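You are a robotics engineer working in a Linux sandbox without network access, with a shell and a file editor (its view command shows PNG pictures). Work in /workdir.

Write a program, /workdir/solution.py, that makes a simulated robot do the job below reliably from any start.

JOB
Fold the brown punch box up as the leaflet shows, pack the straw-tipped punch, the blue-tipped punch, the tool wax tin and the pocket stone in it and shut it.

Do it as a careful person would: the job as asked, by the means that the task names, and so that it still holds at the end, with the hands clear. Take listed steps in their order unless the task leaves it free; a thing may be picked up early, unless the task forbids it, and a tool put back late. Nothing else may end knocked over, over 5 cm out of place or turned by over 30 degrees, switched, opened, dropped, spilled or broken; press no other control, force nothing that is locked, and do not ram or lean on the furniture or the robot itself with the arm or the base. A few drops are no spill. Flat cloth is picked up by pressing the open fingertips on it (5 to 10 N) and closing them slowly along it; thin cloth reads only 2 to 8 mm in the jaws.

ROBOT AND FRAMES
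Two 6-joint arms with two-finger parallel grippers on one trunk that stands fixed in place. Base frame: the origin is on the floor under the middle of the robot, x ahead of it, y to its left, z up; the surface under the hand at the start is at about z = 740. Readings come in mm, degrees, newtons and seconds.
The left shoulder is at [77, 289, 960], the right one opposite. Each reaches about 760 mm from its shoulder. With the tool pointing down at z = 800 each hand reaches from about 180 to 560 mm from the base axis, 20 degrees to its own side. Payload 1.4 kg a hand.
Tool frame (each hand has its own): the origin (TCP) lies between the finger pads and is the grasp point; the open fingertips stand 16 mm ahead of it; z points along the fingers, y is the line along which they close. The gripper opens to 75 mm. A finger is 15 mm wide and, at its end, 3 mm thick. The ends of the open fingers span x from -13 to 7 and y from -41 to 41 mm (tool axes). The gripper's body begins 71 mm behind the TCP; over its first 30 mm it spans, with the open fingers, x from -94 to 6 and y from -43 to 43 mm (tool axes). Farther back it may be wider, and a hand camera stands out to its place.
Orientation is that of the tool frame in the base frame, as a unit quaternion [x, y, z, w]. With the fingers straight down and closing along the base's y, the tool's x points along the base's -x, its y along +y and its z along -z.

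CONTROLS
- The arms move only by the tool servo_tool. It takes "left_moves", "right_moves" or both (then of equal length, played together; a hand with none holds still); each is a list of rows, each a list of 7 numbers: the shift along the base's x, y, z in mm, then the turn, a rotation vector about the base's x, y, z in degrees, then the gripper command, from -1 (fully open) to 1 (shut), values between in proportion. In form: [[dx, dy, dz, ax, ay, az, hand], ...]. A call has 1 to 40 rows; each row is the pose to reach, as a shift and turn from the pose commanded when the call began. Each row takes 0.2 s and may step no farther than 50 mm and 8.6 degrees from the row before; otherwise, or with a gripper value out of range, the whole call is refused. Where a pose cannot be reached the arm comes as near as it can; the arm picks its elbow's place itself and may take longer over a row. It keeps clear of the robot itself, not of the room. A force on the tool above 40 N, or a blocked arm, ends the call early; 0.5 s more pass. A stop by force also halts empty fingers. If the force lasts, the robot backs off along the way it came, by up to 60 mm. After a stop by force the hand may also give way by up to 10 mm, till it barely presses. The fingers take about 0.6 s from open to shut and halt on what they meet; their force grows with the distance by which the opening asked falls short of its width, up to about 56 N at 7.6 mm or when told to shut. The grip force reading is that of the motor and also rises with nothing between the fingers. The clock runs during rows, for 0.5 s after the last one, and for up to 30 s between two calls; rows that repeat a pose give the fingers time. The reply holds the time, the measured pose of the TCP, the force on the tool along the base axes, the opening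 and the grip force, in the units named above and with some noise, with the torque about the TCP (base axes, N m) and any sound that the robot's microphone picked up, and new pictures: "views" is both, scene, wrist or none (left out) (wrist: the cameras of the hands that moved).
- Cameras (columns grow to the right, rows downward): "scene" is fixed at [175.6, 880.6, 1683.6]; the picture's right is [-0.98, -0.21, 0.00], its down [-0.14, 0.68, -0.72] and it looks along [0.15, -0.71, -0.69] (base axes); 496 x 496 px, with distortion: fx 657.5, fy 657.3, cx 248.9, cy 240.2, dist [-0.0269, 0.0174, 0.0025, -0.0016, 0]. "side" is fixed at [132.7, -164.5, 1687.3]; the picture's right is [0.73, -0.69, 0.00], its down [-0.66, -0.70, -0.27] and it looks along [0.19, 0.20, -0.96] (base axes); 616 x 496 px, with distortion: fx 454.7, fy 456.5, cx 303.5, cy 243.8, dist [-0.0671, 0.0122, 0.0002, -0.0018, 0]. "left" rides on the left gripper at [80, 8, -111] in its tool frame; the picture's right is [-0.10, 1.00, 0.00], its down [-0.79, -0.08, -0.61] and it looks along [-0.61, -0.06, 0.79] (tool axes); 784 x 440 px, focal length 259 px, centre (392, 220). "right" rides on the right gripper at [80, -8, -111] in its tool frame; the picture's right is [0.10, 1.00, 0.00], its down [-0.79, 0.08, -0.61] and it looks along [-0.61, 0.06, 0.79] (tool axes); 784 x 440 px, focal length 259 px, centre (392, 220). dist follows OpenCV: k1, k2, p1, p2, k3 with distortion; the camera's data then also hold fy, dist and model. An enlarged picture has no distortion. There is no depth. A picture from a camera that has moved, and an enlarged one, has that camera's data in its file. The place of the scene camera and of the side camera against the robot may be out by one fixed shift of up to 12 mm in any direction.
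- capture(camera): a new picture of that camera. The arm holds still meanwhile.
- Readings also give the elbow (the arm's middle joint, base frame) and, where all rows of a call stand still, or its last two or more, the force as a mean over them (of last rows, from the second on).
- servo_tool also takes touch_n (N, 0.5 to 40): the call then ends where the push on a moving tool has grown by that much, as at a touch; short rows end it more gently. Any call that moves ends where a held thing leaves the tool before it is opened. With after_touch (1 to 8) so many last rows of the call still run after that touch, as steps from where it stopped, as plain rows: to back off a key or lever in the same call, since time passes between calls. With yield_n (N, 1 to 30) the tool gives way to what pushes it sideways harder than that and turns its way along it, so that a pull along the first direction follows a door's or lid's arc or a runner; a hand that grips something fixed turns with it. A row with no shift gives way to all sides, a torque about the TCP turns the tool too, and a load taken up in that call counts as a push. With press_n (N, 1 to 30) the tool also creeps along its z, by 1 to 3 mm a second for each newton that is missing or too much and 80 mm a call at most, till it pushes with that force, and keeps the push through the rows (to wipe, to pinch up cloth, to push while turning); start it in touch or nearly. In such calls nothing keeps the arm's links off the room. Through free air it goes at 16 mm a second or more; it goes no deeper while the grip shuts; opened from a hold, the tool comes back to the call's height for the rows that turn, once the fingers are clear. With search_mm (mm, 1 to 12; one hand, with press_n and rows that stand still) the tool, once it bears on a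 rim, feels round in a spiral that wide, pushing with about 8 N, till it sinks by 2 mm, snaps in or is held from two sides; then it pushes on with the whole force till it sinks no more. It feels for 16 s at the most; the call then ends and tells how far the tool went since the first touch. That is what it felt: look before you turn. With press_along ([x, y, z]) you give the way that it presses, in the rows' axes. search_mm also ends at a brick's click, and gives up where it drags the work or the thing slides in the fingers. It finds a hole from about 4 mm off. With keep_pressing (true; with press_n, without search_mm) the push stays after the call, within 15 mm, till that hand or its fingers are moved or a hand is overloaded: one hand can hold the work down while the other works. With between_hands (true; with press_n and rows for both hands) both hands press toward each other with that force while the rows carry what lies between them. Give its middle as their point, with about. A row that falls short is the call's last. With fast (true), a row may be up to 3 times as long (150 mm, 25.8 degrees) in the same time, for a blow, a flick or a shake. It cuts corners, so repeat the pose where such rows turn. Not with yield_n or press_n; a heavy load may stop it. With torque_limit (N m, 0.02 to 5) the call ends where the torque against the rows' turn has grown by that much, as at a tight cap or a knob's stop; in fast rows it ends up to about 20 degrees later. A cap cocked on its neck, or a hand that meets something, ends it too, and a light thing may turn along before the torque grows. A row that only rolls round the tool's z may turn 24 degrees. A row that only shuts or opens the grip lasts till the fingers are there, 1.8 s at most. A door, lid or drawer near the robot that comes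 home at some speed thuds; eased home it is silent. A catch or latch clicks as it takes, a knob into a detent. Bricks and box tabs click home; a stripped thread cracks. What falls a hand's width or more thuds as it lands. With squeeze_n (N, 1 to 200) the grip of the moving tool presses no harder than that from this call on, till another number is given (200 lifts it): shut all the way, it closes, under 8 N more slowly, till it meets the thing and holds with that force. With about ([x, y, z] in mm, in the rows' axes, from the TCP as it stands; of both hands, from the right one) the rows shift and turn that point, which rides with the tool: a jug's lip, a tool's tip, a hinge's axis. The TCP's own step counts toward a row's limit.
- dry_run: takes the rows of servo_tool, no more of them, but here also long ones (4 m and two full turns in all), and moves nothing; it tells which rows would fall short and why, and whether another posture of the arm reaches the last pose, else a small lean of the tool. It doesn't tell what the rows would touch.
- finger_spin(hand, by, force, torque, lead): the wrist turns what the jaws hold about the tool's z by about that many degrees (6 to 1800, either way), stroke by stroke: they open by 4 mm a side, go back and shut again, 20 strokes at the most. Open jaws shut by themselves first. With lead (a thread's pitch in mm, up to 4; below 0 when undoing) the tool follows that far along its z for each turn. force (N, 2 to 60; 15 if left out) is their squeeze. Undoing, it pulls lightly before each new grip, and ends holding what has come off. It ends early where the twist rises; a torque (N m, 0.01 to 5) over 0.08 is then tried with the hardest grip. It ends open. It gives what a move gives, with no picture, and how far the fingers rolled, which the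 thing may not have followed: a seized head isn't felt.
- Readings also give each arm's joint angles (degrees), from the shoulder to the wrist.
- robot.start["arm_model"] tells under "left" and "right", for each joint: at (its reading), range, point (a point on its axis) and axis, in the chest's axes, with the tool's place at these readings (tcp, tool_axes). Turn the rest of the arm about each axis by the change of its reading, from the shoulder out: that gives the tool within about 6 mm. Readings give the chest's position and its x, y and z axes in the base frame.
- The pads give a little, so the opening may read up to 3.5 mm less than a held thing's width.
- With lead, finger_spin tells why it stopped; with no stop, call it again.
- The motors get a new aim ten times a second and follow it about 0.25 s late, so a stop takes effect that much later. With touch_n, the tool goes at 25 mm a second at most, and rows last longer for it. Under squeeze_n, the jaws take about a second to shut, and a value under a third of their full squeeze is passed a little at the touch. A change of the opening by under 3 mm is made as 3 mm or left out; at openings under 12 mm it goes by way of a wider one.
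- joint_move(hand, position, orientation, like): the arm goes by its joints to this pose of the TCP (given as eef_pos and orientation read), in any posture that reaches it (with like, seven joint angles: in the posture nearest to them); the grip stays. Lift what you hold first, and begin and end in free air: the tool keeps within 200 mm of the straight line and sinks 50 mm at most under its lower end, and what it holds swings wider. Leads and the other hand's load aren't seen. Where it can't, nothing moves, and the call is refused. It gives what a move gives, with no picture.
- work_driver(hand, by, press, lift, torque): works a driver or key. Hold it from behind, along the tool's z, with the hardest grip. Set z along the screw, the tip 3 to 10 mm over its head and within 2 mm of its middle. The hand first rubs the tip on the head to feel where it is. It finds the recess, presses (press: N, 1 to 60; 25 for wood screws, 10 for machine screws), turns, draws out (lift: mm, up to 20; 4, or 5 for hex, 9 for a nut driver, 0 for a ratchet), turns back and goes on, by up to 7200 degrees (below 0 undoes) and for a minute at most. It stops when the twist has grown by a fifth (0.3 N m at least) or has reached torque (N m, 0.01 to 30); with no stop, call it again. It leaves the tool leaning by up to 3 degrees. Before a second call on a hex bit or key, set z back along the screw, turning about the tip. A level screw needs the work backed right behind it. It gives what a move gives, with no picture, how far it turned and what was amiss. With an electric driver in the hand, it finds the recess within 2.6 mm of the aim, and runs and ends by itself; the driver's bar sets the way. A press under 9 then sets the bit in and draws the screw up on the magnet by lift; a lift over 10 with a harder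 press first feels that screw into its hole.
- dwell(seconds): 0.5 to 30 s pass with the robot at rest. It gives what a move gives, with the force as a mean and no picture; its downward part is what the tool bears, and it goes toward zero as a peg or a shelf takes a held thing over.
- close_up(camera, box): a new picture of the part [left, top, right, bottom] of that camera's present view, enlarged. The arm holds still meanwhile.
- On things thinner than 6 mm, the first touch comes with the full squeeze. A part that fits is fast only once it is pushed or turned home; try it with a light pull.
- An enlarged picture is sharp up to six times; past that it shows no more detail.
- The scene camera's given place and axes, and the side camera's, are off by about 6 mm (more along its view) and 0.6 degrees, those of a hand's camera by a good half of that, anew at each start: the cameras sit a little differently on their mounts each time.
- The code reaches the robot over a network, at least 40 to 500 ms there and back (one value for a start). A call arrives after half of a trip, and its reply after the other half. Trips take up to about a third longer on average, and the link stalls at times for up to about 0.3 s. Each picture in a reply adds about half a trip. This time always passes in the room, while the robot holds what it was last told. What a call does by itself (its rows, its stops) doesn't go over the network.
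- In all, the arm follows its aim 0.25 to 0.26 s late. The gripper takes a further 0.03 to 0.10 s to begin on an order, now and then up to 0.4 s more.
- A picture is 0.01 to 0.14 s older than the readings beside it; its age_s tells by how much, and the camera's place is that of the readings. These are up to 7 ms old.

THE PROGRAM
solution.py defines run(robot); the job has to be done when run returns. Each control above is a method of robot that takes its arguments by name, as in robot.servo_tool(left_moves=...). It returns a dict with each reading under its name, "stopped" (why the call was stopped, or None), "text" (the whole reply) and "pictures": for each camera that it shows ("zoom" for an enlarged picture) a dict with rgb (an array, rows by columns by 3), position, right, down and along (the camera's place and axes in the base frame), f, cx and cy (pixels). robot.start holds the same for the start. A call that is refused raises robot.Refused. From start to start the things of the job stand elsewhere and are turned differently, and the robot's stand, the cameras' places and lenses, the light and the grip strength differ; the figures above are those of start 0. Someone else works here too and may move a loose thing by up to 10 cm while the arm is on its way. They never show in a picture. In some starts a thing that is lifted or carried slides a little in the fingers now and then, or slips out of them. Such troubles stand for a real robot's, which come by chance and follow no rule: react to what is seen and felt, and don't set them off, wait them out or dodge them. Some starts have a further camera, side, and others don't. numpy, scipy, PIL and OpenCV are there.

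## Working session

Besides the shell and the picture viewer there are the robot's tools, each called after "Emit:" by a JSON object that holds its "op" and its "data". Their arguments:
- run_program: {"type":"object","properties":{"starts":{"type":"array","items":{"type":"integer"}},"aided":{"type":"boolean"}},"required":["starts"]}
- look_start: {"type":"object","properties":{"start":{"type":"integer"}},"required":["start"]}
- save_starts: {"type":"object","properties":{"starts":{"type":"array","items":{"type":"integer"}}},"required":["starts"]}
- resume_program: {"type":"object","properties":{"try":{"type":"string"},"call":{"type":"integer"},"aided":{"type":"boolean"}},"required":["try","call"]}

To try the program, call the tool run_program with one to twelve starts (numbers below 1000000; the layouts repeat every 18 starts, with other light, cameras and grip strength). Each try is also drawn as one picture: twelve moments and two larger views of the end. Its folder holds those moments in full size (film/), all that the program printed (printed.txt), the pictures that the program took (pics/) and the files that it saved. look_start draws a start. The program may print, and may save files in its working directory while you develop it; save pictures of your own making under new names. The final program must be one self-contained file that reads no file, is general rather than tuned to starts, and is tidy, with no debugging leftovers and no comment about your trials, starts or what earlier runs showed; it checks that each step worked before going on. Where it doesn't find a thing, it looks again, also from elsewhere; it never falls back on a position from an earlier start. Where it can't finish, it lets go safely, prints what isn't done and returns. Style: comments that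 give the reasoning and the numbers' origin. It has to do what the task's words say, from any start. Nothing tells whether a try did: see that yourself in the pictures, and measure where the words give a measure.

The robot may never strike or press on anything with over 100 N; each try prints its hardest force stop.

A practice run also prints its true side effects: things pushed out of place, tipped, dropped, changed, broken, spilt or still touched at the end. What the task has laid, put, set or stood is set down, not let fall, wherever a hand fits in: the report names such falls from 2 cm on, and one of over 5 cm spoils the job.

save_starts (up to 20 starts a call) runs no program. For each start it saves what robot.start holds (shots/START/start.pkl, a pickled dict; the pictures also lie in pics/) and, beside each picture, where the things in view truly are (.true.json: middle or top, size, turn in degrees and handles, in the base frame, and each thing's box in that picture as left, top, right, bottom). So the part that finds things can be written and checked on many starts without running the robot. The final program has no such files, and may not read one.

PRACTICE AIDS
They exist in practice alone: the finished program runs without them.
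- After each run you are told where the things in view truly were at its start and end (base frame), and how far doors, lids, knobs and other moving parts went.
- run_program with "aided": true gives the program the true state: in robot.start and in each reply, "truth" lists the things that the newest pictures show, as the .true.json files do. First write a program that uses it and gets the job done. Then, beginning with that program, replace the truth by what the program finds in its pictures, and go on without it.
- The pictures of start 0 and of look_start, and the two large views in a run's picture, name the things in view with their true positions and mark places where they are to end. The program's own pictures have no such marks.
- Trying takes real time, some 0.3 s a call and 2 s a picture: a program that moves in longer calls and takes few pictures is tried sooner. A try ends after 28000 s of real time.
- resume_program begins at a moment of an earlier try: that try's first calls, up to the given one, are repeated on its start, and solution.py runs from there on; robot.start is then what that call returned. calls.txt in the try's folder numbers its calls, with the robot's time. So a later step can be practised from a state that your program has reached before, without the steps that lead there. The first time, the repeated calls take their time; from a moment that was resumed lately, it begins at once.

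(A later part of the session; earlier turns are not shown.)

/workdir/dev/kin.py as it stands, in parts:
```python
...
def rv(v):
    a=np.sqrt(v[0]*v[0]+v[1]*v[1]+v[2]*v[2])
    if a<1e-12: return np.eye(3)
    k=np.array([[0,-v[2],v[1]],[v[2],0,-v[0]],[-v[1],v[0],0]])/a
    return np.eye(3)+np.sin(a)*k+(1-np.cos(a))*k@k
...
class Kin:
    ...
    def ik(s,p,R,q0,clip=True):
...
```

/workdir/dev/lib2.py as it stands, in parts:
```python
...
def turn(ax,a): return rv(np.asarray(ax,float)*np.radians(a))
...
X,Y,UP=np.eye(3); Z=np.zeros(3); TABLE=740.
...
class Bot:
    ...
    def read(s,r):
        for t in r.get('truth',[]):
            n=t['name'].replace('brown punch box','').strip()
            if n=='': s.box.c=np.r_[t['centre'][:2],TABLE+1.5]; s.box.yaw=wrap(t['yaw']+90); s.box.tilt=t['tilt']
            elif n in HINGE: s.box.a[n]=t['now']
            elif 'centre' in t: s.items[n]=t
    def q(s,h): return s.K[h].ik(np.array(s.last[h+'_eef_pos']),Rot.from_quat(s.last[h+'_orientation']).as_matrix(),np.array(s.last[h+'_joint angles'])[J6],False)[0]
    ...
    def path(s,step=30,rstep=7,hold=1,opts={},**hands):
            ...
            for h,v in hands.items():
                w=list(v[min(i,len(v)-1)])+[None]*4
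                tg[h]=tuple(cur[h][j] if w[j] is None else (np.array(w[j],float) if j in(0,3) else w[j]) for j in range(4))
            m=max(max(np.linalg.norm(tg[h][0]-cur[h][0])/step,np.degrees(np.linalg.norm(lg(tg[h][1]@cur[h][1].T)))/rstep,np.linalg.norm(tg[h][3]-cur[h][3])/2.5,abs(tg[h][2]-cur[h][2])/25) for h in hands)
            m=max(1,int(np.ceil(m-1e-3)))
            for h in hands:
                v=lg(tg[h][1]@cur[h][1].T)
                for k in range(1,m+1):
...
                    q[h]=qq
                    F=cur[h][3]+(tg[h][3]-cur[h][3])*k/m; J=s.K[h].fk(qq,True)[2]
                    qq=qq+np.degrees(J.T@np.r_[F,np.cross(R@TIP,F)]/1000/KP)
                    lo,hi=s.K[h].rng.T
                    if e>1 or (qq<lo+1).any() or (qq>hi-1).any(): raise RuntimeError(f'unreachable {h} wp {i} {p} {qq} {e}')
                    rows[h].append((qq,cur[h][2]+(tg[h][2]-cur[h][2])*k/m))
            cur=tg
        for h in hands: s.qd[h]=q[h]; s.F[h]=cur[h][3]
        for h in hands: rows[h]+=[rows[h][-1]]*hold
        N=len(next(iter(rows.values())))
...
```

```bash
cd /workdir; python3 - <<'E'
s=open('dev/lib2.py').read()
s=s.replace("""R=rv(v*k/m)@cur[h][1]; p=cur[h][0]+(tg[h][0]-cur[h][0])*k/m-s.off[h]-R@TIP
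                    qq,e=s.K[h].ik(p,R,q[h]+s.dq[h],False); qq=qq-s.dq[h]; q[h]=qq
""","""R=rv(v*k/m)@cur[h][1]; pt=cur[h][0]+(tg[h][0]-cur[h][0])*k/m-s.off[h]
                    for it in range(30):
                        p=pt-R@TIP; qq,e=s.K[h].ik(p,R,q[h]+s.dq[h],False); qq=qq-s.dq[h]
                        if e<1 and qq[3]<84.5: break
                        rad=np.r_[(pt-s.K[h].pt[0])[:2],0]; R=turn(np.cross(rad,UP)/np.linalg.norm(rad),3 if e>=1 else max(.3,(qq[3]-84.3)*.4))@R
                    q[h]=qq
""")
open('dev/lib2.py','w').write(s)
E
```

```text
(no output)
```

Emit:
{"op": "run_program", "data": {"starts": [13], "aided": true}}

```text
start 13: the program ran to its end; ended at 375 s after 192 calls; force stops 0; side effects: none; picture: runs/025_start13/film.png
truly, at the start (base frame, mm): brown punch box middle [360.0, -50.0, 741.0], turned -93.0 degrees; straw-tipped punch middle [471.0, 128.0, 749.0], turned -31.0 degrees; brown punch box inside top [361.0, -50.0, 743.0], turned -93.0 degrees; blue-tipped punch middle [395.0, 243.0, 748.0], turned -146.0 degrees; tool wax tin middle [406.0, -231.0, 749.0], turned -53.0 degrees; pocket stone middle [499.0, -212.0, 748.0], turned -100.0 degrees; brown punch box right side middle [354.0, -149.0, 741.0], turned to -0.0 degrees (shut 90.0, open 0.0); brown punch box left front ear middle [276.0, 54.0, 741.0], turned to -0.0 degrees (shut 90.0, open 0.0); brown punch box left side middle [365.0, 49.0, 741.0], turned to -0.0 degrees (shut 90.0, open 0.0); brown punch box right back ear middle [440.0, -154.0, 741.0], turned to 0.0 degrees (shut 90.0, open 0.0); brown punch box right front ear middle [265.0, -144.0, 741.0], turned to -0.0 degrees (shut 90.0, open 0.0); brown punch box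 left back ear middle [451.0, 44.0, 741.0], turned to 0.0 degrees (shut 90.0, open 0.0); brown punch box front wall middle [273.0, -45.0, 741.0], turned to -0.0 degrees (shut 90.0, open 0.0); brown punch box back wall middle [446.0, -55.0, 741.0], turned to -0.0 degrees (shut 90.0, open 0.0); brown punch box wall top middle [247.0, -44.0, 741.0], turned to -0.0 degrees (shut 90.0, open 0.0); brown punch box inner wall middle [222.0, -42.0, 741.0], turned to -0.0 degrees (shut 90.0, open 0.0)
truly, at the end (base frame, mm): brown punch box middle [346.0, -20.0, 742.0], turned -91.0 degrees; straw-tipped punch middle [528.0, 226.0, 749.0], turned -1.0 degrees; brown punch box inside top [347.0, -20.0, 743.0], turned -91.0 degrees; blue-tipped punch middle [537.0, 281.0, 748.0], turned -180.0 degrees; tool wax tin middle [505.0, -331.0, 749.0], turned -53.0 degrees; pocket stone middle [521.0, -241.0, 748.0], turned -179.0 degrees; brown punch box right side middle [345.0, -106.0, 762.0], turned to 65.5 degrees (shut 90.0, open 0.0); brown punch box right front ear middle [256.0, -105.0, 762.0], turned to -0.7 degrees (shut 90.0, open 0.0); brown punch box front wall middle [259.0, -19.0, 742.0], turned to 0.0 degrees (shut 90.0, open 0.0); brown punch box right back ear middle [431.0, -107.0, 762.0], turned to -0.8 degrees (shut 90.0, open 0.0); brown punch box wall top middle [233.0, -19.0, 742.0], turned to -0.0 degrees (shut 90.0, open 0.0); brown punch box left back ear middle [433.0, 65.0, 762.0], turned to -0.9 degrees (shut 90.0, open 0.0); brown punch box back wall middle [433.0, -21.0, 742.0], turned to -0.0 degrees (shut 90.0, open 0.0); brown punch box inner wall middle [208.0, -19.0, 742.0], turned to -0.0 degrees (shut 90.0, open 0.0); brown punch box left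 side middle [347.0, 66.0, 762.0], turned to 65.6 degrees (shut 90.0, open 0.0); brown punch box left front ear middle [258.0, 67.0, 762.0], turned to -0.9 degrees (shut 90.0, open 0.0)
truly, parts that move: brown punch box right side turns from 90 (shut) to 0 (open) degrees: -0 at the start, -0 to 138.8 on the way, 65.5 at the end; brown punch box left front ear turns from 90 (shut) to 0 (open) degrees: -0 at the start, -7.9 to 0.2 on the way, -0.9 at the end; brown punch box left side turns from 90 (shut) to 0 (open) degrees: -0 at the start, -0 to 138.2 on the way, 65.6 at the end; brown punch box right back ear turns from 90 (shut) to 0 (open) degrees: 0 at the start, -9.2 to 0.3 on the way, -0.8 at the end; brown punch box right front ear turns from 90 (shut) to 0 (open) degrees: -0 at the start, -9.2 to 0.1 on the way, -0.7 at the end; brown punch box left back ear turns from 90 (shut) to 0 (open) degrees: 0 at the start, -7.8 to 0.3 on the way, -0.9 at the end; brown punch box front wall turns from 90 (shut) to 0 (open) degrees: -0 at the start, -0 to 0.1 on the way, 0 at the end; brown punch box back wall turns from 90 (shut) to 0 (open) degrees: -0 at the start, -0 to 0.1 on the way, -0 at the end
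7))
  T 83 over box [355.   1.] yaw 0 tilt 0 rs=139 rfe=-9 rbe=-9
  T 85 rest box [355.   1.] yaw 0 tilt 0 rs=82 rfe=-1 rbe=-1
  T 103 pry [9.9, 13.3, 14.0, 15.9, 17.2, 20.0, 21.2, 23.9, 24.8, 33.4] F=7.5 box [355.   0.] yaw 0 tilt 0 ls=34 rs=82 rfe=-1 rbe=-1
  T 105 pried box [355.   0.] yaw 0 tilt 0 ls=14 rs=82 rfe=-1 rbe=-1
107 under l [353.7 110.6   0.9] lag [ 1.3  4.4 -0.8] F [-0.2  5.4  1.5] o 0.0
  T 109 scooped box [355.   0.] yaw 0 tilt 0 ls=48 rs=82 rfe=-1 rbe=-1
(6.955401668130413, np.float64(144.27455330074977))
  T 120 over box [355.   0.] yaw 0 tilt 0 ls=138 rs=82 lfe=-8 rfe=-1 lbe=-8 rbe=-1
  T 122 rest box [355.   0.] yaw 0 tilt 0 ls=81 rs=82 lfe=-1 rfe=-1 lbe=-1 rbe=-1
  T 125  box [355.   0.] yaw 0 tilt 0 ls=81 rs=82 lfe=-1 rfe=-1 lbe=-1 rbe=-1
MARK sides call 126
  !! 131 ["right hand out of reach, approached as far as the arm can: row 2 (row 2: the arm would meet the robot's body; short by 3.0 mm and 0.0 degrees)"]
  T 133 pinched box [355.   1.] yaw 0 tilt 0 ls=60 rs=82 lfe=-1 rfe=-1 lbe=-1 rbe=-1
  T 136 over box [355.   1.] yaw 0 tilt 0 ls=60 rs=82 lfe=-1 rfe=-1 lbe=-1 rbe=-1
136  r [323.1 -65.4  48. ] lag [  0.5   1.1 -24. ] F [0.8 0.8 0.1] o 0.0
  T 140 rest box [355.   1.] yaw 0 tilt 0 ls=60 rs=82 lfe=-1 rfe=-1 lbe=-1 rbe=-1
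  T 149 pinched box [354.   1.] yaw 0 tilt 0 ls=59 rs=82 lfe=-1 rfe=-1 lbe=-1 rbe=-1
  T 152 over box [354.   1.] yaw 0 tilt 0 ls=59 rs=82 lfe=-1 rfe=-1 lbe=-1 rbe=-1
152  r [383.8 -64.7  47.3] lag [  2.    1.4 -23.3] F [ 0.8  0.8 -1. ] o 0.6
  T 156 rest box [354.   1.] yaw 0 tilt 0 ls=59 rs=82 lfe=-1 rfe=-1 lbe=-1 rbe=-1
  !! 163 ["left hand out of reach, approached as far as the arm can: row 2 (row 2: the arm would meet the robot's body; short by 10.0 mm and 0.0 degrees)"]
  T 165 pinched box [354.   1.] yaw 0 tilt 0 ls=65 rs=55 lfe=-1 rfe=-1 lbe=-1 rbe=-1
  T 168 over box [354.   1.] yaw 0 tilt 0 ls=66 rs=55 lfe=-1 rfe=-1 lbe=-1 rbe=-1
168  l [320.6  69.9  55.7] lag [  2.    1.5 -31.7] F [0.8 0.9 0.2] o 0.0
  T 172 rest box [354.   1.] yaw 0 tilt 0 ls=66 rs=55 lfe=-1 rfe=-1 lbe=-1 rbe=-1
  T 181 pinched box [350. -10.] yaw -1 tilt 0 ls=66 rs=55 lfe=-1 rfe=-1 lbe=-1 rbe=-1
  T 184 over box [350. -10.] yaw -1 tilt 0 ls=66 rs=55 lfe=-1 rfe=-1 lbe=-1 rbe=-1
184  l [380.3  60.9  53.6] lag [  2.7  -1.1 -29.6] F [ 1.4 -1.  -0.3] o 0.0
  T 188 rest box [350. -10.] yaw -1 tilt 0 ls=66 rs=55 lfe=-1 rfe=-1 lbe=-1 rbe=-1
  T 191  box [346. -20.] yaw -1 tilt 0 ls=66 rs=66 lfe=-1 rfe=-1 lbe=-1 rbe=-1
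MARK ears call 192
```

```bash
cd /workdir; ls; ls dev; cat dev/lib2.py
```

```text
dev
pics
runs
shots
solution.py
start0
__pycache__
blank.png
c1.py
flat.py
geom.py
k1.py
k2.py
k3.py
k4.py
kin.py
lib0.py
lib1.py
lib2.py
m1.png
m2.png
mont.py
r1.py
r2.py
reach.py
st2.py
state
summ.py
top.py
util.py
import sys,os; sys.path.insert(0,'/workdir/dev')
import numpy as np, pickle
from kin import *
from util import proj
np.set_printoptions(suppress=True,linewidth=200,precision=1)
def Rx(a): return rv([np.radians(a),0,0])
def Ry(a): return rv([0,np.radians(a),0])
def Rz(a): return rv([0,0,np.radians(a)])
def turn(ax,a): return rv(np.asarray(ax,float)*np.radians(a))
DOWN=np.diag([-1.,1,-1]); TIP=np.array([.5,0,16.]); HS=('left','right'); OTHER={'left':'right','right':'left'}
X,Y,UP=np.eye(3); Z=np.zeros(3); TABLE=740.
KP=np.array([80,80,80,10,10,10.])
def att(yaw=0,lean=0,toward=Y):
    """hand leaning by lean degrees toward a level direction"""
    return turn(np.cross(UP,toward),lean)@Rz(yaw)@DOWN
def arc(out,a): return np.asarray(out)*np.cos(np.radians(a))+UP*np.sin(np.radians(a))
def az(d): return np.degrees(np.arctan2(d[1],d[0]))
def dirn(a): return np.array([np.cos(np.radians(a)),np.sin(np.radians(a)),0])
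def wrap(a,p=360): return (a+p/2)%p-p/2
HINGE={'left side':('',(0,76.5),(0,1)),'right side':('',(0,-76.5),(0,-1)),
 'left front ear':('left side',(-60.5,99),(-1,0)),'right front ear':('right side',(-60.5,-99),(-1,0)),
 'left back ear':('left side',(61,99),(1,0)),'right back ear':('right side',(61,-99),(1,0)),
 'front wall':('',(-64,0),(-1,0)),'wall top':('front wall',(-109.1,0),(-1,0)),'inner wall':('wall top',(-115.8,0),(-1,0)),
 'back wall':('',(64.3,0),(1,0)),'lid':('back wall',(109.4,0),(1,0)),'lid flap':('lid',(227.9,0),(1,0)),
 'left lid wing':('lid',(170,71.8),(0,1)),'right lid wing':('lid',(170,-71.8),(0,-1))}
class Box:
    def __init__(s): s.c=np.array([0,0,TABLE+1.5]); s.yaw=0; s.a={k:0. for k in HINGE}; s.tilt=0
    def frame(s,n,**over):
        if n=='': return Rz(s.yaw),s.c
        par,p,d=HINGE[n]; R,t=s.frame(par,**over); p=np.r_[p,0.]; r=turn(np.cross(np.r_[d,0.],UP),over.get(n.replace(' ','_'),s.a[n]))
        return R@r,t+R@(p-r@p)
    def at(s,n,u,v,w=0,**over):
        R,t=s.frame(n,**over); return R@[u,v,w]+t
    def hinge(s,n):
        par,p,d=HINGE[n]; R,t=s.frame(par); return R@np.r_[p,0]+t,R@np.r_[d,0]
    def __str__(s): return f"box {s.c[:2]} yaw {s.yaw:.0f} tilt {s.tilt} "+' '.join(f"{''.join(w[0] for w in k.split())}={v:.0f}" for k,v in s.a.items() if abs(v)>.6)
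class Bot:
    def __init__(s,robot):
        s.r=robot; s.last=robot.start; f=s.key()
        if s.last['time_s']>0: s.__dict__.update(pickle.load(open(f,'rb'))); s.read(s.last); return
        am=robot.start['arm_model']; s.n=0; s.cams={k:dict(v) for k,v in robot.start['pictures'].items()}
        for v in s.cams.values(): v['shape']=v.pop('rgb').shape
        s.K={h:Kin(am[h],np.array([0,0,960.])) for h in HS}
        s.dq={'left':np.array([-0.83,1.83,-1.77,2.5,0.14,2.05]),'right':np.array([0.66,-1.27,2.24,-3.37,0.88,-1.52])}
        s.off={'left':np.array([0,3,3.5]),'right':np.zeros(3)}
        s.qc={h:s.q(h) for h in HS}; s.qd=dict(s.qc); s.F={h:Z for h in HS}; s.grip={h:75. for h in HS}
        s.box=Box(); s.items={}; s.read(s.last)
    def key(s): return '/workdir/dev/state/%.1f_%.1f_%.1f.pkl'%(s.last['time_s'],s.last['left_eef_pos'][0],s.last['right_eef_pos'][0])
    def mark(s,tag):
        s.call('dwell',seconds=.5); pickle.dump({k:v for k,v in s.__dict__.items() if k not in('r','last')},open(s.key(),'wb')); print('MARK',tag,'call',s.n)
    def read(s,r):
        for t in r.get('truth',[]):
            n=t['name'].replace('brown punch box','').strip()
            if n=='': s.box.c=np.r_[t['centre'][:2],TABLE+1.5]; s.box.yaw=wrap(t['yaw']+90); s.box.tilt=t['tilt']
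            elif n in HINGE: s.box.a[n]=t['now']
            elif 'centre' in t: s.items[n]=t
    def q(s,h): return s.K[h].ik(np.array(s.last[h+'_eef_pos']),Rot.from_quat(s.last[h+'_orientation']).as_matrix(),np.array(s.last[h+'_joint angles'])[J6],False)[0]
    def tip(s,h,q=None):
        p,R=s.K[h].fk((s.q(h) if q is None else q)+s.dq[h]); return p+R@TIP+s.off[h],R
    def aim(s,h): return s.tip(h,s.qd[h])
    def call(s,name,**k):
        r=getattr(s.r,name)(**k); s.n+=1
        if 'left_eef_pos' in r: s.last=r
        s.read(r); return r
    def force(s,h): return np.array(s.last[h+'_wrist_force'],float)
    def path(s,step=30,rstep=7,hold=1,opts={},**hands):
        """waypoint: (tip,R,opening,force exerted); None keeps"""
        hands={h:v for h,v in hands.items()}
        n=max(len(v) for v in hands.values())
        rows={h:[] for h in hands}; cur={h:(*s.aim(h),s.grip[h],s.F[h]) for h in hands}; q={h:s.qd[h] for h in hands}
        for i in range(n):
            tg={}
            for h,v in hands.items():
                w=list(v[min(i,len(v)-1)])+[None]*4
                tg[h]=tuple(cur[h][j] if w[j] is None else (np.array(w[j],float) if j in(0,3) else w[j]) for j in range(4))
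            m=max(max(np.linalg.norm(tg[h][0]-cur[h][0])/step,np.degrees(np.linalg.norm(lg(tg[h][1]@cur[h][1].T)))/rstep,np.linalg.norm(tg[h][3]-cur[h][3])/2.5,abs(tg[h][2]-cur[h][2])/25) for h in hands)
            m=max(1,int(np.ceil(m-1e-3)))
            for h in hands:
                v=lg(tg[h][1]@cur[h][1].T)
                for k in range(1,m+1):
                    R=rv(v*k/m)@cur[h][1]; pt=cur[h][0]+(tg[h][0]-cur[h][0])*k/m-s.off[h]
                    for it in range(30):
                        p=pt-R@TIP; qq,e=s.K[h].ik(p,R,q[h]+s.dq[h],False); qq=qq-s.dq[h]
                        if e<1 and qq[3]<84.5: break
                        rad=np.r_[(pt-s.K[h].pt[0])[:2],0]; R=turn(np.cross(rad,UP)/np.linalg.norm(rad),3 if e>=1 else max(.3,(qq[3]-84.3)*.4))@R
                    q[h]=qq
                    F=cur[h][3]+(tg[h][3]-cur[h][3])*k/m; J=s.K[h].fk(qq,True)[2]
                    qq=qq+np.degrees(J.T@np.r_[F,np.cross(R@TIP,F)]/1000/KP)
                    lo,hi=s.K[h].rng.T
                    if e>1 or (qq<lo+1).any() or (qq>hi-1).any(): raise RuntimeError(f'unreachable {h} wp {i} {p} {qq} {e}')
                    rows[h].append((qq,cur[h][2]+(tg[h][2]-cur[h][2])*k/m))
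            cur=tg
        for h in hands: s.qd[h]=q[h]; s.F[h]=cur[h][3]
        for h in hands: rows[h]+=[rows[h][-1]]*hold
        N=len(next(iter(rows.values())))
        for a in range(0,N,40):
            k={}
            for h in hands:
                p0,R0=s.K[h].fk(s.qc[h]); ch=rows[h][a:a+40]; k[h+'_moves']=[]
                for qq,g in ch:
                    p,R=s.K[h].fk(qq); k[h+'_moves'].append([*map(float,p-p0),*map(float,np.degrees(lg(R@R0.T))),float(1-2*g/75)])
                s.qc[h]=ch[-1][0]; s.grip[h]=ch[-1][1]
            r=s.call('servo_tool',**k,**opts)
            ex=[l for l in r['text'].split('\n') if not l.startswith(('left_','right_','chest','time')) and 'joints allow' not in l and not l.startswith('stop')]
            if ex: print('  !!',s.n,ex)
            if r['stopped']:
                for h in HS: s.qc[h]=s.qd[h]=s.q(h); s.F[h]=Z
                raise RuntimeError('STOP '+r['stopped'])
        return r
    def go(s,h,*w,**k): return s.path(**{h:list(w)},**k)
    def settle(s,h,n=2):
        want=s.aim(h)[0]
        for i in range(n):
            e=want-s.tip(h)[0]
            if np.linalg.norm(e)<1.5: break
            s.go(h,(s.aim(h)[0]+e*.8,))
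        return s.aim(h)[0]-want
    def over(s,h,p,R,g=None,z=130):
        a=s.aim(h)[0]; z=TABLE+z
        s.go(h,(None,None,None,Z),(np.r_[a[:2],max(a[2],z)],),(np.r_[p[:2],max(p[2],z)],R,g),(p,))
    def show(s,tag='',hs=HS):
        print(s.n,tag,' | '.join(f"{h[0]} {s.tip(h)[0]-TABLE*UP} lag {s.aim(h)[0]-s.tip(h)[0]} F {s.force(h)} o {s.last[h+'_opening']}" for h in hs))
    def look(s,tag='',P=None,half=130,cam='scene'):
        p=s.cams[cam]; P=s.box.c+20*UP if P is None else np.array(P,float); c=proj(p,P); h=half*p['f']/np.linalg.norm(P-p['position'])
        H,W=p['shape'][:2]; hx=h*W/H; c=np.clip(c,[hx,h],[W-hx,H-h])
        s.call('close_up',camera=cam,box=[int(c[0]-hx),int(c[1]-h),int(c[0]+hx),int(c[1]+h)]); print('  T',s.n,tag,s.box)
    def cap(s,h,tag=''):
        s.call('capture',camera=h); print('  T',s.n,tag,s.box)
```

```bash
cd /workdir; cat dev/st2.py; echo ------; cat solution.py; echo -----; cat dev/kin.py; echo ----; cat dev/util.py
```

```text
from lib2 import *
def P3(x,y,z=0): return np.array([x,y,TABLE+z])
def flat(p,z): return np.r_[p[:2],TABLE+z]
def carry(b,h,name,to,yaw_to=None):
    t=b.items[name]; c=np.array(t['centre'],float); yaw=wrap(t['yaw'],180) if 'tin' not in name else 0; w=t['size'][1]
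    b.over(h,flat(c,45),att(yaw),w+24); e=b.settle(h)
    b.go(h,(flat(c,3)+e,),step=12); b.go(h,(None,None,0),hold=5,opts=dict(squeeze_n=20))
    b.go(h,(flat(c,35)+e,),(flat(to,35),att(yaw if yaw_to is None else yaw_to)),step=20); e=b.settle(h)
    b.go(h,(flat(to,2)+e,),step=8); b.go(h,(None,None,w+20),hold=3,opts=dict(squeeze_n=200)); b.go(h,(flat(to,80),))
def drag(b,c,yaw):
    B=b.box; pts={'left':(0,90),'right':(0,-90)}
    R={h:att(0,25,Y*np.sign(pts[h][1])) for h in HS}
    for h in HS: b.over(h,B.at('',*pts[h],15),R[h],0)
    b.path(**{h:[(B.at('',*pts[h],1),),(None,None,None,-6*UP)] for h in HS},step=8)
    for it in range(3):
        d=np.r_[c-B.c[:2],0]; dy=wrap(yaw-B.yaw)
        if np.linalg.norm(d)<4 and abs(dy)<1.5: break
        a={h:b.aim(h)[0] for h in HS}
        b.path(**{h:[(B.c+d*k+Rz(dy*k)@(a[h]-B.c),) for k in(.33,.66,1)] for h in HS},step=10); b.cap('right','drag')
    b.path(**{h:[(b.tip(h)[0],None,None,-4*UP),(None,None,None,Z),(b.tip(h)[0]+30*UP,)] for h in HS},step=10); b.cap('right','dragged')
def pin(b,h,p,toward,lean=35,F=18,yaw=None):
    yaw=wrap(az(toward)-90,180) if yaw is None else yaw
    b.over(h,flat(p,55),att(yaw,lean,toward),0,z=100); b.go(h,(flat(p,12),),(flat(p,2),),(None,None,None,-F*UP),step=12)
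def unpin(b,h):
    p=b.tip(h)[0]; b.go(h,(p,None,None,-6*UP),(None,None,None,Z),(p+70*UP,),step=15)
def pry(b,h,name,L,T,top=26,N=12):
    """friction lift of the free edge"""
    g=OTHER[h]; H,out=b.box.hinge(name); H=flat(H,0); yaw=wrap(az(out)-90,180); F0=b.F[g]
    b.over(h,H+out*(L+12)+20*UP,att(yaw),0,z=70)
    b.path(**{h:[(H+out*(L+10)+UP,),(H+out*(L+10),None,None,-2*UP),(H+out*(L+3),),(None,None,None,-2*UP-N*out)],g:[(),(),(),(None,None,None,F0+out*N*.6)]},step=8)
    p0=b.tip(h)[0]
    def W(a,T): return (H+out*3+L*arc(out,a),None,None,-N*arc(out,a)+T*arc(out,a+90))
    b.go(h,W(0,0),W(4,T*.5),W(10,T*.9),step=max(2,L/25)); F=T; last=0; log=[]
    for i in range(12):
        p=b.tip(h)[0]; a=np.degrees(np.arcsin(np.clip((p[2]-p0[2]-1)/L,-1,1))); log.append(round(float(a),1))
        if a>top or (p0-p)@out>L*(1-np.cos(np.radians(a)))+15: break
        if i: F+=np.clip((3-(a-last))*T*.04,-.5,.6)
        last=a; b.go(h,W(a+4,F),step=max(1.5,L/30))
    b.call('dwell',seconds=2); b.cap(h,f'pry {log} F={F:.1f}')
    p=b.tip(h)[0]
    b.path(**{h:[(flat(H+out*(L+20),p[2]-TABLE+3),None,None,Z)],g:[(None,None,None,F0)]},step=12); b.cap(h,'pried')
def swing(b,h,H,out,a0,a1,r,F,lean,da=15,Fmax=13,step=6):
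    yaw=wrap(az(out)-90,180); T=F
    for a in list(np.arange(a0,a1,da))+[a1,a1]:
        b.go(h,(H+r*arc(out,a)+4*arc(out,a-90),att(yaw,lean(a),out),None,F*arc(out,a+90)),step=step)
        p=b.tip(h)[0]-H; act=(np.degrees(np.arctan2(p[2],p@out))+60)%360-60+np.degrees(4/r)
        F=float(np.clip(F+.2*r*np.radians(a-act),T*.6,Fmax))
    return F,act
def scoop(b,h,name,L,T):
    H,out=b.box.hinge(name); yaw=wrap(az(out)-90,180); G=flat(H,0)
    b.go(h,(G+out*(L+22)+25*UP,att(yaw,52,out),0),step=15)
    b.go(h,(G+out*(L+12),None,None,-2*UP),(G+out*(L-6),None,None,-2*UP-3*out),(None,None,None,-2*UP-8*out),step=8); b.show('under',[h])
    b.go(h,*[(G+(L-7)*arc(out,a),None,None,-R*arc(out,a)+t*T*arc(out,a+90)) for a,R,t in((12,7.5,.7),(25,4.5,1),(38,2,1))],step=max(4,L/11)); b.cap(h,'scooped')
def side(b,name,top=152):
    B=b.box; H,out=B.hinge(name); h='left' if out[1]>0 else 'right'; g=OTHER[h]
    pin(b,g,B.c-out*12,-out)
    for k in range(4):
        if B.a[name]<4: pry(b,h,name,44.5,5.5)
        if B.a[name]>=4:
            scoop(b,h,name,44.5,5)
            if B.a[name]>20: break
            b.over(h,flat(H+out*70,25),None,z=40); B.a[name]=0
    H,out=B.hinge(name); lean=lambda a:np.interp(a,[40,90,150],[52,35,15])
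    print(swing(b,h,H,out,55,top,35,4.5,lean)); b.call('dwell',seconds=5); b.cap(h,'over')
    yaw=wrap(az(out)-90,180)
    b.go(h,*[(H+38*arc(out,a)+4*arc(out,a-90),att(yaw,lean(a),out),None,Z) for a in np.arange(top-5,55,-12)],step=10); b.cap(h,'rest')
    b.go(h,(flat(H+out*50,90),)); unpin(b,g)
def ear(b,name,top=152):
    B=b.box; H,d=B.hinge(name); inw=-B.hinge(HINGE[name][0])[1]; h='left' if inw[1]<0 else 'right'; g=OTHER[h]
    d=np.r_[d[:2],0]; d/=np.linalg.norm(d); sg=np.sign(np.cross(d,inw)[2]); H=flat(H,24)
    phi0=wrap(az(d)+sg*90)-sg*90
    pin(b,g,B.c+inw*42-d*20,inw,38,12)
    J1=az(H-[60,300 if h=='left' else -300,0])
    def W(a,z=0,r=33):
        ph=phi0+sg*a; return (H+dirn(ph)*r+z*UP,att(np.clip(ph,J1-108,J1+108)))
    a=B.a[name]; p,R=W(a,45)
    b.over(h,p,att(0),40,z=90); b.go(h,(None,att(np.clip(phi0+sg*a,J1-108,J1+108)/2)),(None,R)); b.go(h,W(a),step=12); b.go(h,(None,None,0),hold=4,opts=dict(squeeze_n=25)); b.cap(h,'pinched')
    b.go(h,*[W(x) for x in np.linspace(a,top,16)],step=8); b.call('dwell',seconds=3); b.cap(h,'over'); b.show('',[h])
    b.go(h,*[W(x) for x in np.linspace(top,92,6)],step=8); b.go(h,(None,None,24),hold=3,opts=dict(squeeze_n=200)); b.go(h,W(92,60),step=15); b.cap(h,'rest')
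    b.go(h,(flat(H-inw*40,130),att(0))); unpin(b,g)
------
import sys; sys.path.insert(0,'/workdir/dev')
from st2 import *
def run(robot):
    b=Bot(robot)
    carry(b,'right','tool wax tin',P3(510,-330)); carry(b,'right','pocket stone',P3(530,-240),0)
    carry(b,'left','blue-tipped punch',P3(530,290),0); carry(b,'left','straw-tipped punch',P3(530,235),0)
    drag(b,[355,0],0); b.mark('P1')
    side(b,'right side'); side(b,'left side'); b.look(); b.mark('sides')
    for n in ('right front ear','right back ear','left front ear','left back ear'): ear(b,n)
    b.look(); b.mark('ears')
-----
import numpy as np
from scipy.spatial.transform import Rotation as Rot
def rv(v):
    a=np.sqrt(v[0]*v[0]+v[1]*v[1]+v[2]*v[2])
    if a<1e-12: return np.eye(3)
    k=np.array([[0,-v[2],v[1]],[v[2],0,-v[0]],[-v[1],v[0],0]])/a
    return np.eye(3)+np.sin(a)*k+(1-np.cos(a))*k@k
def lg(R):
    v=np.array([R[2,1]-R[1,2],R[0,2]-R[2,0],R[1,0]-R[0,1]])/2; s=np.linalg.norm(v); c=(np.trace(R)-1)/2
    if s<1e-6: return v if c>0 else Rot.from_matrix(R).as_rotvec()
    return v/s*np.arctan2(s,c)
J6=[0,1,3,4,5,6]
class Kin:
    def __init__(s,m,chest):
        s.at=np.array(m['at'])[J6]; s.rng=np.array(m['range'])[J6]; s.pt=np.array(m['point'])[J6]+chest
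        s.ax=np.array(m['axis'])[J6]; s.ax/=np.linalg.norm(s.ax,axis=1)[:,None]
        s.tcp=np.array(m['tcp'])+chest; s.R0=Rot.from_matrix(np.array(m['tool_axes']).T).as_matrix()
    def fk(s,q,full=False):
        R=np.eye(3);t=np.zeros(3);A=[];P=[]
        for i in range(6):
            A.append(R@s.ax[i]);P.append(R@s.pt[i]+t)
            r=rv(s.ax[i]*np.radians(q[i]-s.at[i])); t=t+R@(s.pt[i]-r@s.pt[i]); R=R@r
        p=R@s.tcp+t
        if full:
            A=np.array(A);P=np.array(P); return p,R@s.R0,np.vstack([np.cross(A,p-P).T,A.T]),P
        return p,R@s.R0
    def ik(s,p,R,q0,clip=True):
        q=np.array(q0,float); W=np.array([1,1,1,200,200,200.])
        for i in range(40):
            pp,RR,J,_=s.fk(q,True); e=np.r_[p-pp,lg(R@RR.T)]*W
            if np.abs(e).max()<.05: break
            J=J*W[:,None]; d=np.linalg.solve(J.T@J+30*np.eye(6),J.T@e); d*=min(1,.5/np.abs(d).max())
            q=q+np.degrees(d)
            if clip: q=np.clip(q,s.rng[:,0],s.rng[:,1])
        return q,np.linalg.norm(e)
----
import json,numpy as np,cv2
from PIL import Image
def load(path):
    p=json.load(open(path.replace('.png','.json')))
    for k in ('position','right','down','along','dist'):
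        if k in p: p[k]=np.array(p[k],float)
    p['rgb']=np.array(Image.open(path).convert('RGB')); return p
def proj(p,P):
    d=np.asarray(P,float)-p['position']; z=d@p['along']
    x=(d@p['right'])/z; y=(d@p['down'])/z
    if 'dist' in p:
        k1,k2,p1,p2,k3=p['dist']; r2=x*x+y*y; g=1+k1*r2+k2*r2*r2+k3*r2**3
        x,y=x*g+2*p1*x*y+p2*(r2+2*x*x), y*g+p1*(r2+2*y*y)+2*p2*x*y
    return np.stack([p['cx']+p['f']*x,p['cy']+p.get('fy',p['f'])*y],-1)
def rect(p,O,ex,ey,xr,yr,s):
    X,Y=np.meshgrid(np.arange(xr[0],xr[1],1/s),np.arange(yr[1],yr[0],-1/s))
    P=np.asarray(O)+X[...,None]*np.asarray(ex)+Y[...,None]*np.asarray(ey)
    uv=(proj(p,P)-0.5).astype(np.float32)
    return cv2.remap(p['rgb'],uv[...,0],uv[...,1],cv2.INTER_LINEAR)
def grid(im,xr,yr,s,step=10,lab=20):
    o=im.copy()
    for x in range(int(np.ceil(xr[0]/step))*step,int(xr[1]),step):
        cv2.line(o,(int((x-xr[0])*s),0),(int((x-xr[0])*s),o.shape[0]),(0,255,255),1)
    for y in range(int(np.ceil(yr[0]/step))*step,int(yr[1]),step):
        cv2.line(o,(0,int((yr[1]-y)*s)),(o.shape[1],int((yr[1]-y)*s)),(0,255,255),1)
    o=cv2.addWeighted(o,.2,im,.8,0)
    for x in range(int(np.ceil(xr[0]/lab))*lab,int(xr[1]),lab): cv2.putText(o,str(x),(int((x-xr[0])*s)+1,12),0,.4,(255,255,0))
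    for y in range(int(np.ceil(yr[0]/lab))*lab,int(yr[1]),lab): cv2.putText(o,str(y),(1,int((yr[1]-y)*s)-1),0,.4,(255,255,0))
    return o
```

View /workdir/start0/pics/000_scene.png

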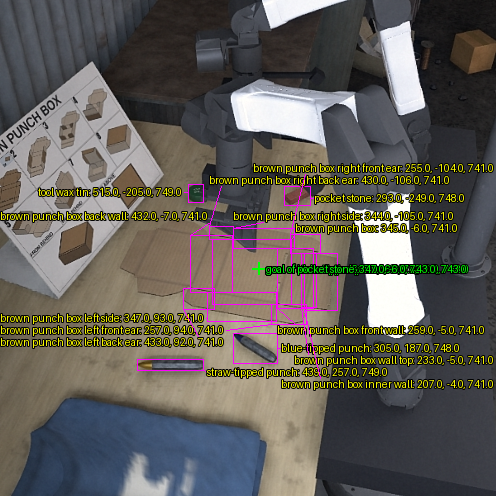

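```bash
cd /workdir; ls runs; cat runs/025_start13/printed.txt | head -120; ls runs/025_start13 runs/025_start13/pics | head -100; ls pics
```

```text
002_start14
003_start2
004_start13
004_start2
005_start13
006_start13
007_start13
008_start13
009_start13
010_start13
011_start13
012_start13
013_start13
014_start13
015_start13
016_start13
017_start13
018_start13
019_start13
020_start13
021_start13
022_start13
023_start13
024_start13
025_start13
  T 42 drag box [356. -18.] yaw -1 tilt 0 
  T 44 drag box [356.  -4.] yaw 0 tilt 0 
  T 46 drag box [355.   0.] yaw 0 tilt 0 
  T 48 dragged box [355.   0.] yaw 0 tilt 0 
MARK P1 call 49
  T 66 pry [8.4, 11.3, 11.3, 13.1, 14.5, 14.7, 19.0, 20.3, 25.4, 25.6, 46.0] F=7.6 box [355.   1.] yaw 0 tilt 0 rs=9
  T 68 pried box [355.   1.] yaw 0 tilt 0 rs=9
70 under r [ 357.3 -113.     2.9] lag [-2.4 -1.  -2.9] F [-0.4 -6.5  0.8] o 0.0
  T 72 scooped box [355.   1.] yaw 0 tilt 0 rs=44
(7.6727307109912255, np.float64(142.90467314761077))
  T 83 over box [355.   1.] yaw 0 tilt 0 rs=139 rfe=-9 rbe=-9
  T 85 rest box [355.   1.] yaw 0 tilt 0 rs=82 rfe=-1 rbe=-1
  T 103 pry [9.9, 13.3, 14.0, 15.9, 17.2, 20.0, 21.2, 23.9, 24.8, 33.4] F=7.5 box [355.   0.] yaw 0 tilt 0 ls=34 rs=82 rfe=-1 rbe=-1
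  T 105 pried box [355.   0.] yaw 0 tilt 0 ls=14 rs=82 rfe=-1 rbe=-1
107 under l [353.7 110.6   0.9] lag [ 1.3  4.4 -0.8] F [-0.2  5.4  1.5] o 0.0
  T 109 scooped box [355.   0.] yaw 0 tilt 0 ls=48 rs=82 rfe=-1 rbe=-1
(6.955401668130413, np.float64(144.27455330074977))
  T 120 over box [355.   0.] yaw 0 tilt 0 ls=138 rs=82 lfe=-8 rfe=-1 lbe=-8 rbe=-1
  T 122 rest box [355.   0.] yaw 0 tilt 0 ls=81 rs=82 lfe=-1 rfe=-1 lbe=-1 rbe=-1
  T 125  box [355.   0.] yaw 0 tilt 0 ls=81 rs=82 lfe=-1 rfe=-1 lbe=-1 rbe=-1
MARK sides call 126
  !! 131 ["right hand out of reach, approached as far as the arm can: row 2 (row 2: the arm would meet the robot's body; short by 3.0 mm and 0.0 degrees)"]
  T 133 pinched box [355.   1.] yaw 0 tilt 0 ls=60 rs=82 lfe=-1 rfe=-1 lbe=-1 rbe=-1
  T 136 over box [355.   1.] yaw 0 tilt 0 ls=60 rs=82 lfe=-1 rfe=-1 lbe=-1 rbe=-1
136  r [323.1 -65.4  48. ] lag [  0.5   1.1 -24. ] F [0.8 0.8 0.1] o 0.0
  T 140 rest box [355.   1.] yaw 0 tilt 0 ls=60 rs=82 lfe=-1 rfe=-1 lbe=-1 rbe=-1
  T 149 pinched box [354.   1.] yaw 0 tilt 0 ls=59 rs=82 lfe=-1 rfe=-1 lbe=-1 rbe=-1
  T 152 over box [354.   1.] yaw 0 tilt 0 ls=59 rs=82 lfe=-1 rfe=-1 lbe=-1 rbe=-1
152  r [383.8 -64.7  47.3] lag [  2.    1.4 -23.3] F [ 0.8  0.8 -1. ] o 0.6
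  T 156 rest box [354.   1.] yaw 0 tilt 0 ls=59 rs=82 lfe=-1 rfe=-1 lbe=-1 rbe=-1
  !! 163 ["left hand out of reach, approached as far as the arm can: row 2 (row 2: the arm would meet the robot's body; short by 10.0 mm and 0.0 degrees)"]
  T 165 pinched box [354.   1.] yaw 0 tilt 0 ls=65 rs=55 lfe=-1 rfe=-1 lbe=-1 rbe=-1
  T 168 over box [354.   1.] yaw 0 tilt 0 ls=66 rs=55 lfe=-1 rfe=-1 lbe=-1 rbe=-1
168  l [320.6  69.9  55.7] lag [  2.    1.5 -31.7] F [0.8 0.9 0.2] o 0.0
  T 172 rest box [354.   1.] yaw 0 tilt 0 ls=66 rs=55 lfe=-1 rfe=-1 lbe=-1 rbe=-1
  T 181 pinched box [350. -10.] yaw -1 tilt 0 ls=66 rs=55 lfe=-1 rfe=-1 lbe=-1 rbe=-1
  T 184 over box [350. -10.] yaw -1 tilt 0 ls=66 rs=55 lfe=-1 rfe=-1 lbe=-1 rbe=-1
184  l [380.3  60.9  53.6] lag [  2.7  -1.1 -29.6] F [ 1.4 -1.  -0.3] o 0.0
  T 188 rest box [350. -10.] yaw -1 tilt 0 ls=66 rs=55 lfe=-1 rfe=-1 lbe=-1 rbe=-1
  T 191  box [346. -20.] yaw -1 tilt 0 ls=66 rs=66 lfe=-1 rfe=-1 lbe=-1 rbe=-1
MARK ears call 192
runs/025_start13:
calls.txt
film
film.png
pics
printed.txt
solution.py

runs/025_start13/pics:
000_left.json
000_left.png
000_right.json
000_right.png
000_scene.json
000_scene.png
000_side.json
000_side.png
056_right.json
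056_right.png
058_right.json
058_right.png
061_right.json
061_right.png
063_right.json
063_right.png
085_right.json
085_right.png
088_right.json
088_right.png
093_right.json
093_right.png
106_right.json
106_right.png
108_right.json
108_right.png
129_left.json
129_left.png
132_left.json
132_left.png
136_left.json
136_left.png
149_left.json
149_left.png
151_left.json
151_left.png
154_zoom.json
154_zoom.png
164_right.json
164_right.png
167_right.json
167_right.png
172_right.json
172_right.png
182_right.json
182_right.png
186_right.json
186_right.png
190_right.json
190_right.png
201_left.json
201_left.png
204_left.json
204_left.png
209_left.json
209_left.png
219_left.json
219_left.png
222_left.json
222_left.png
226_left.json
226_left.png
230_zoom.json
230_zoom.png
```

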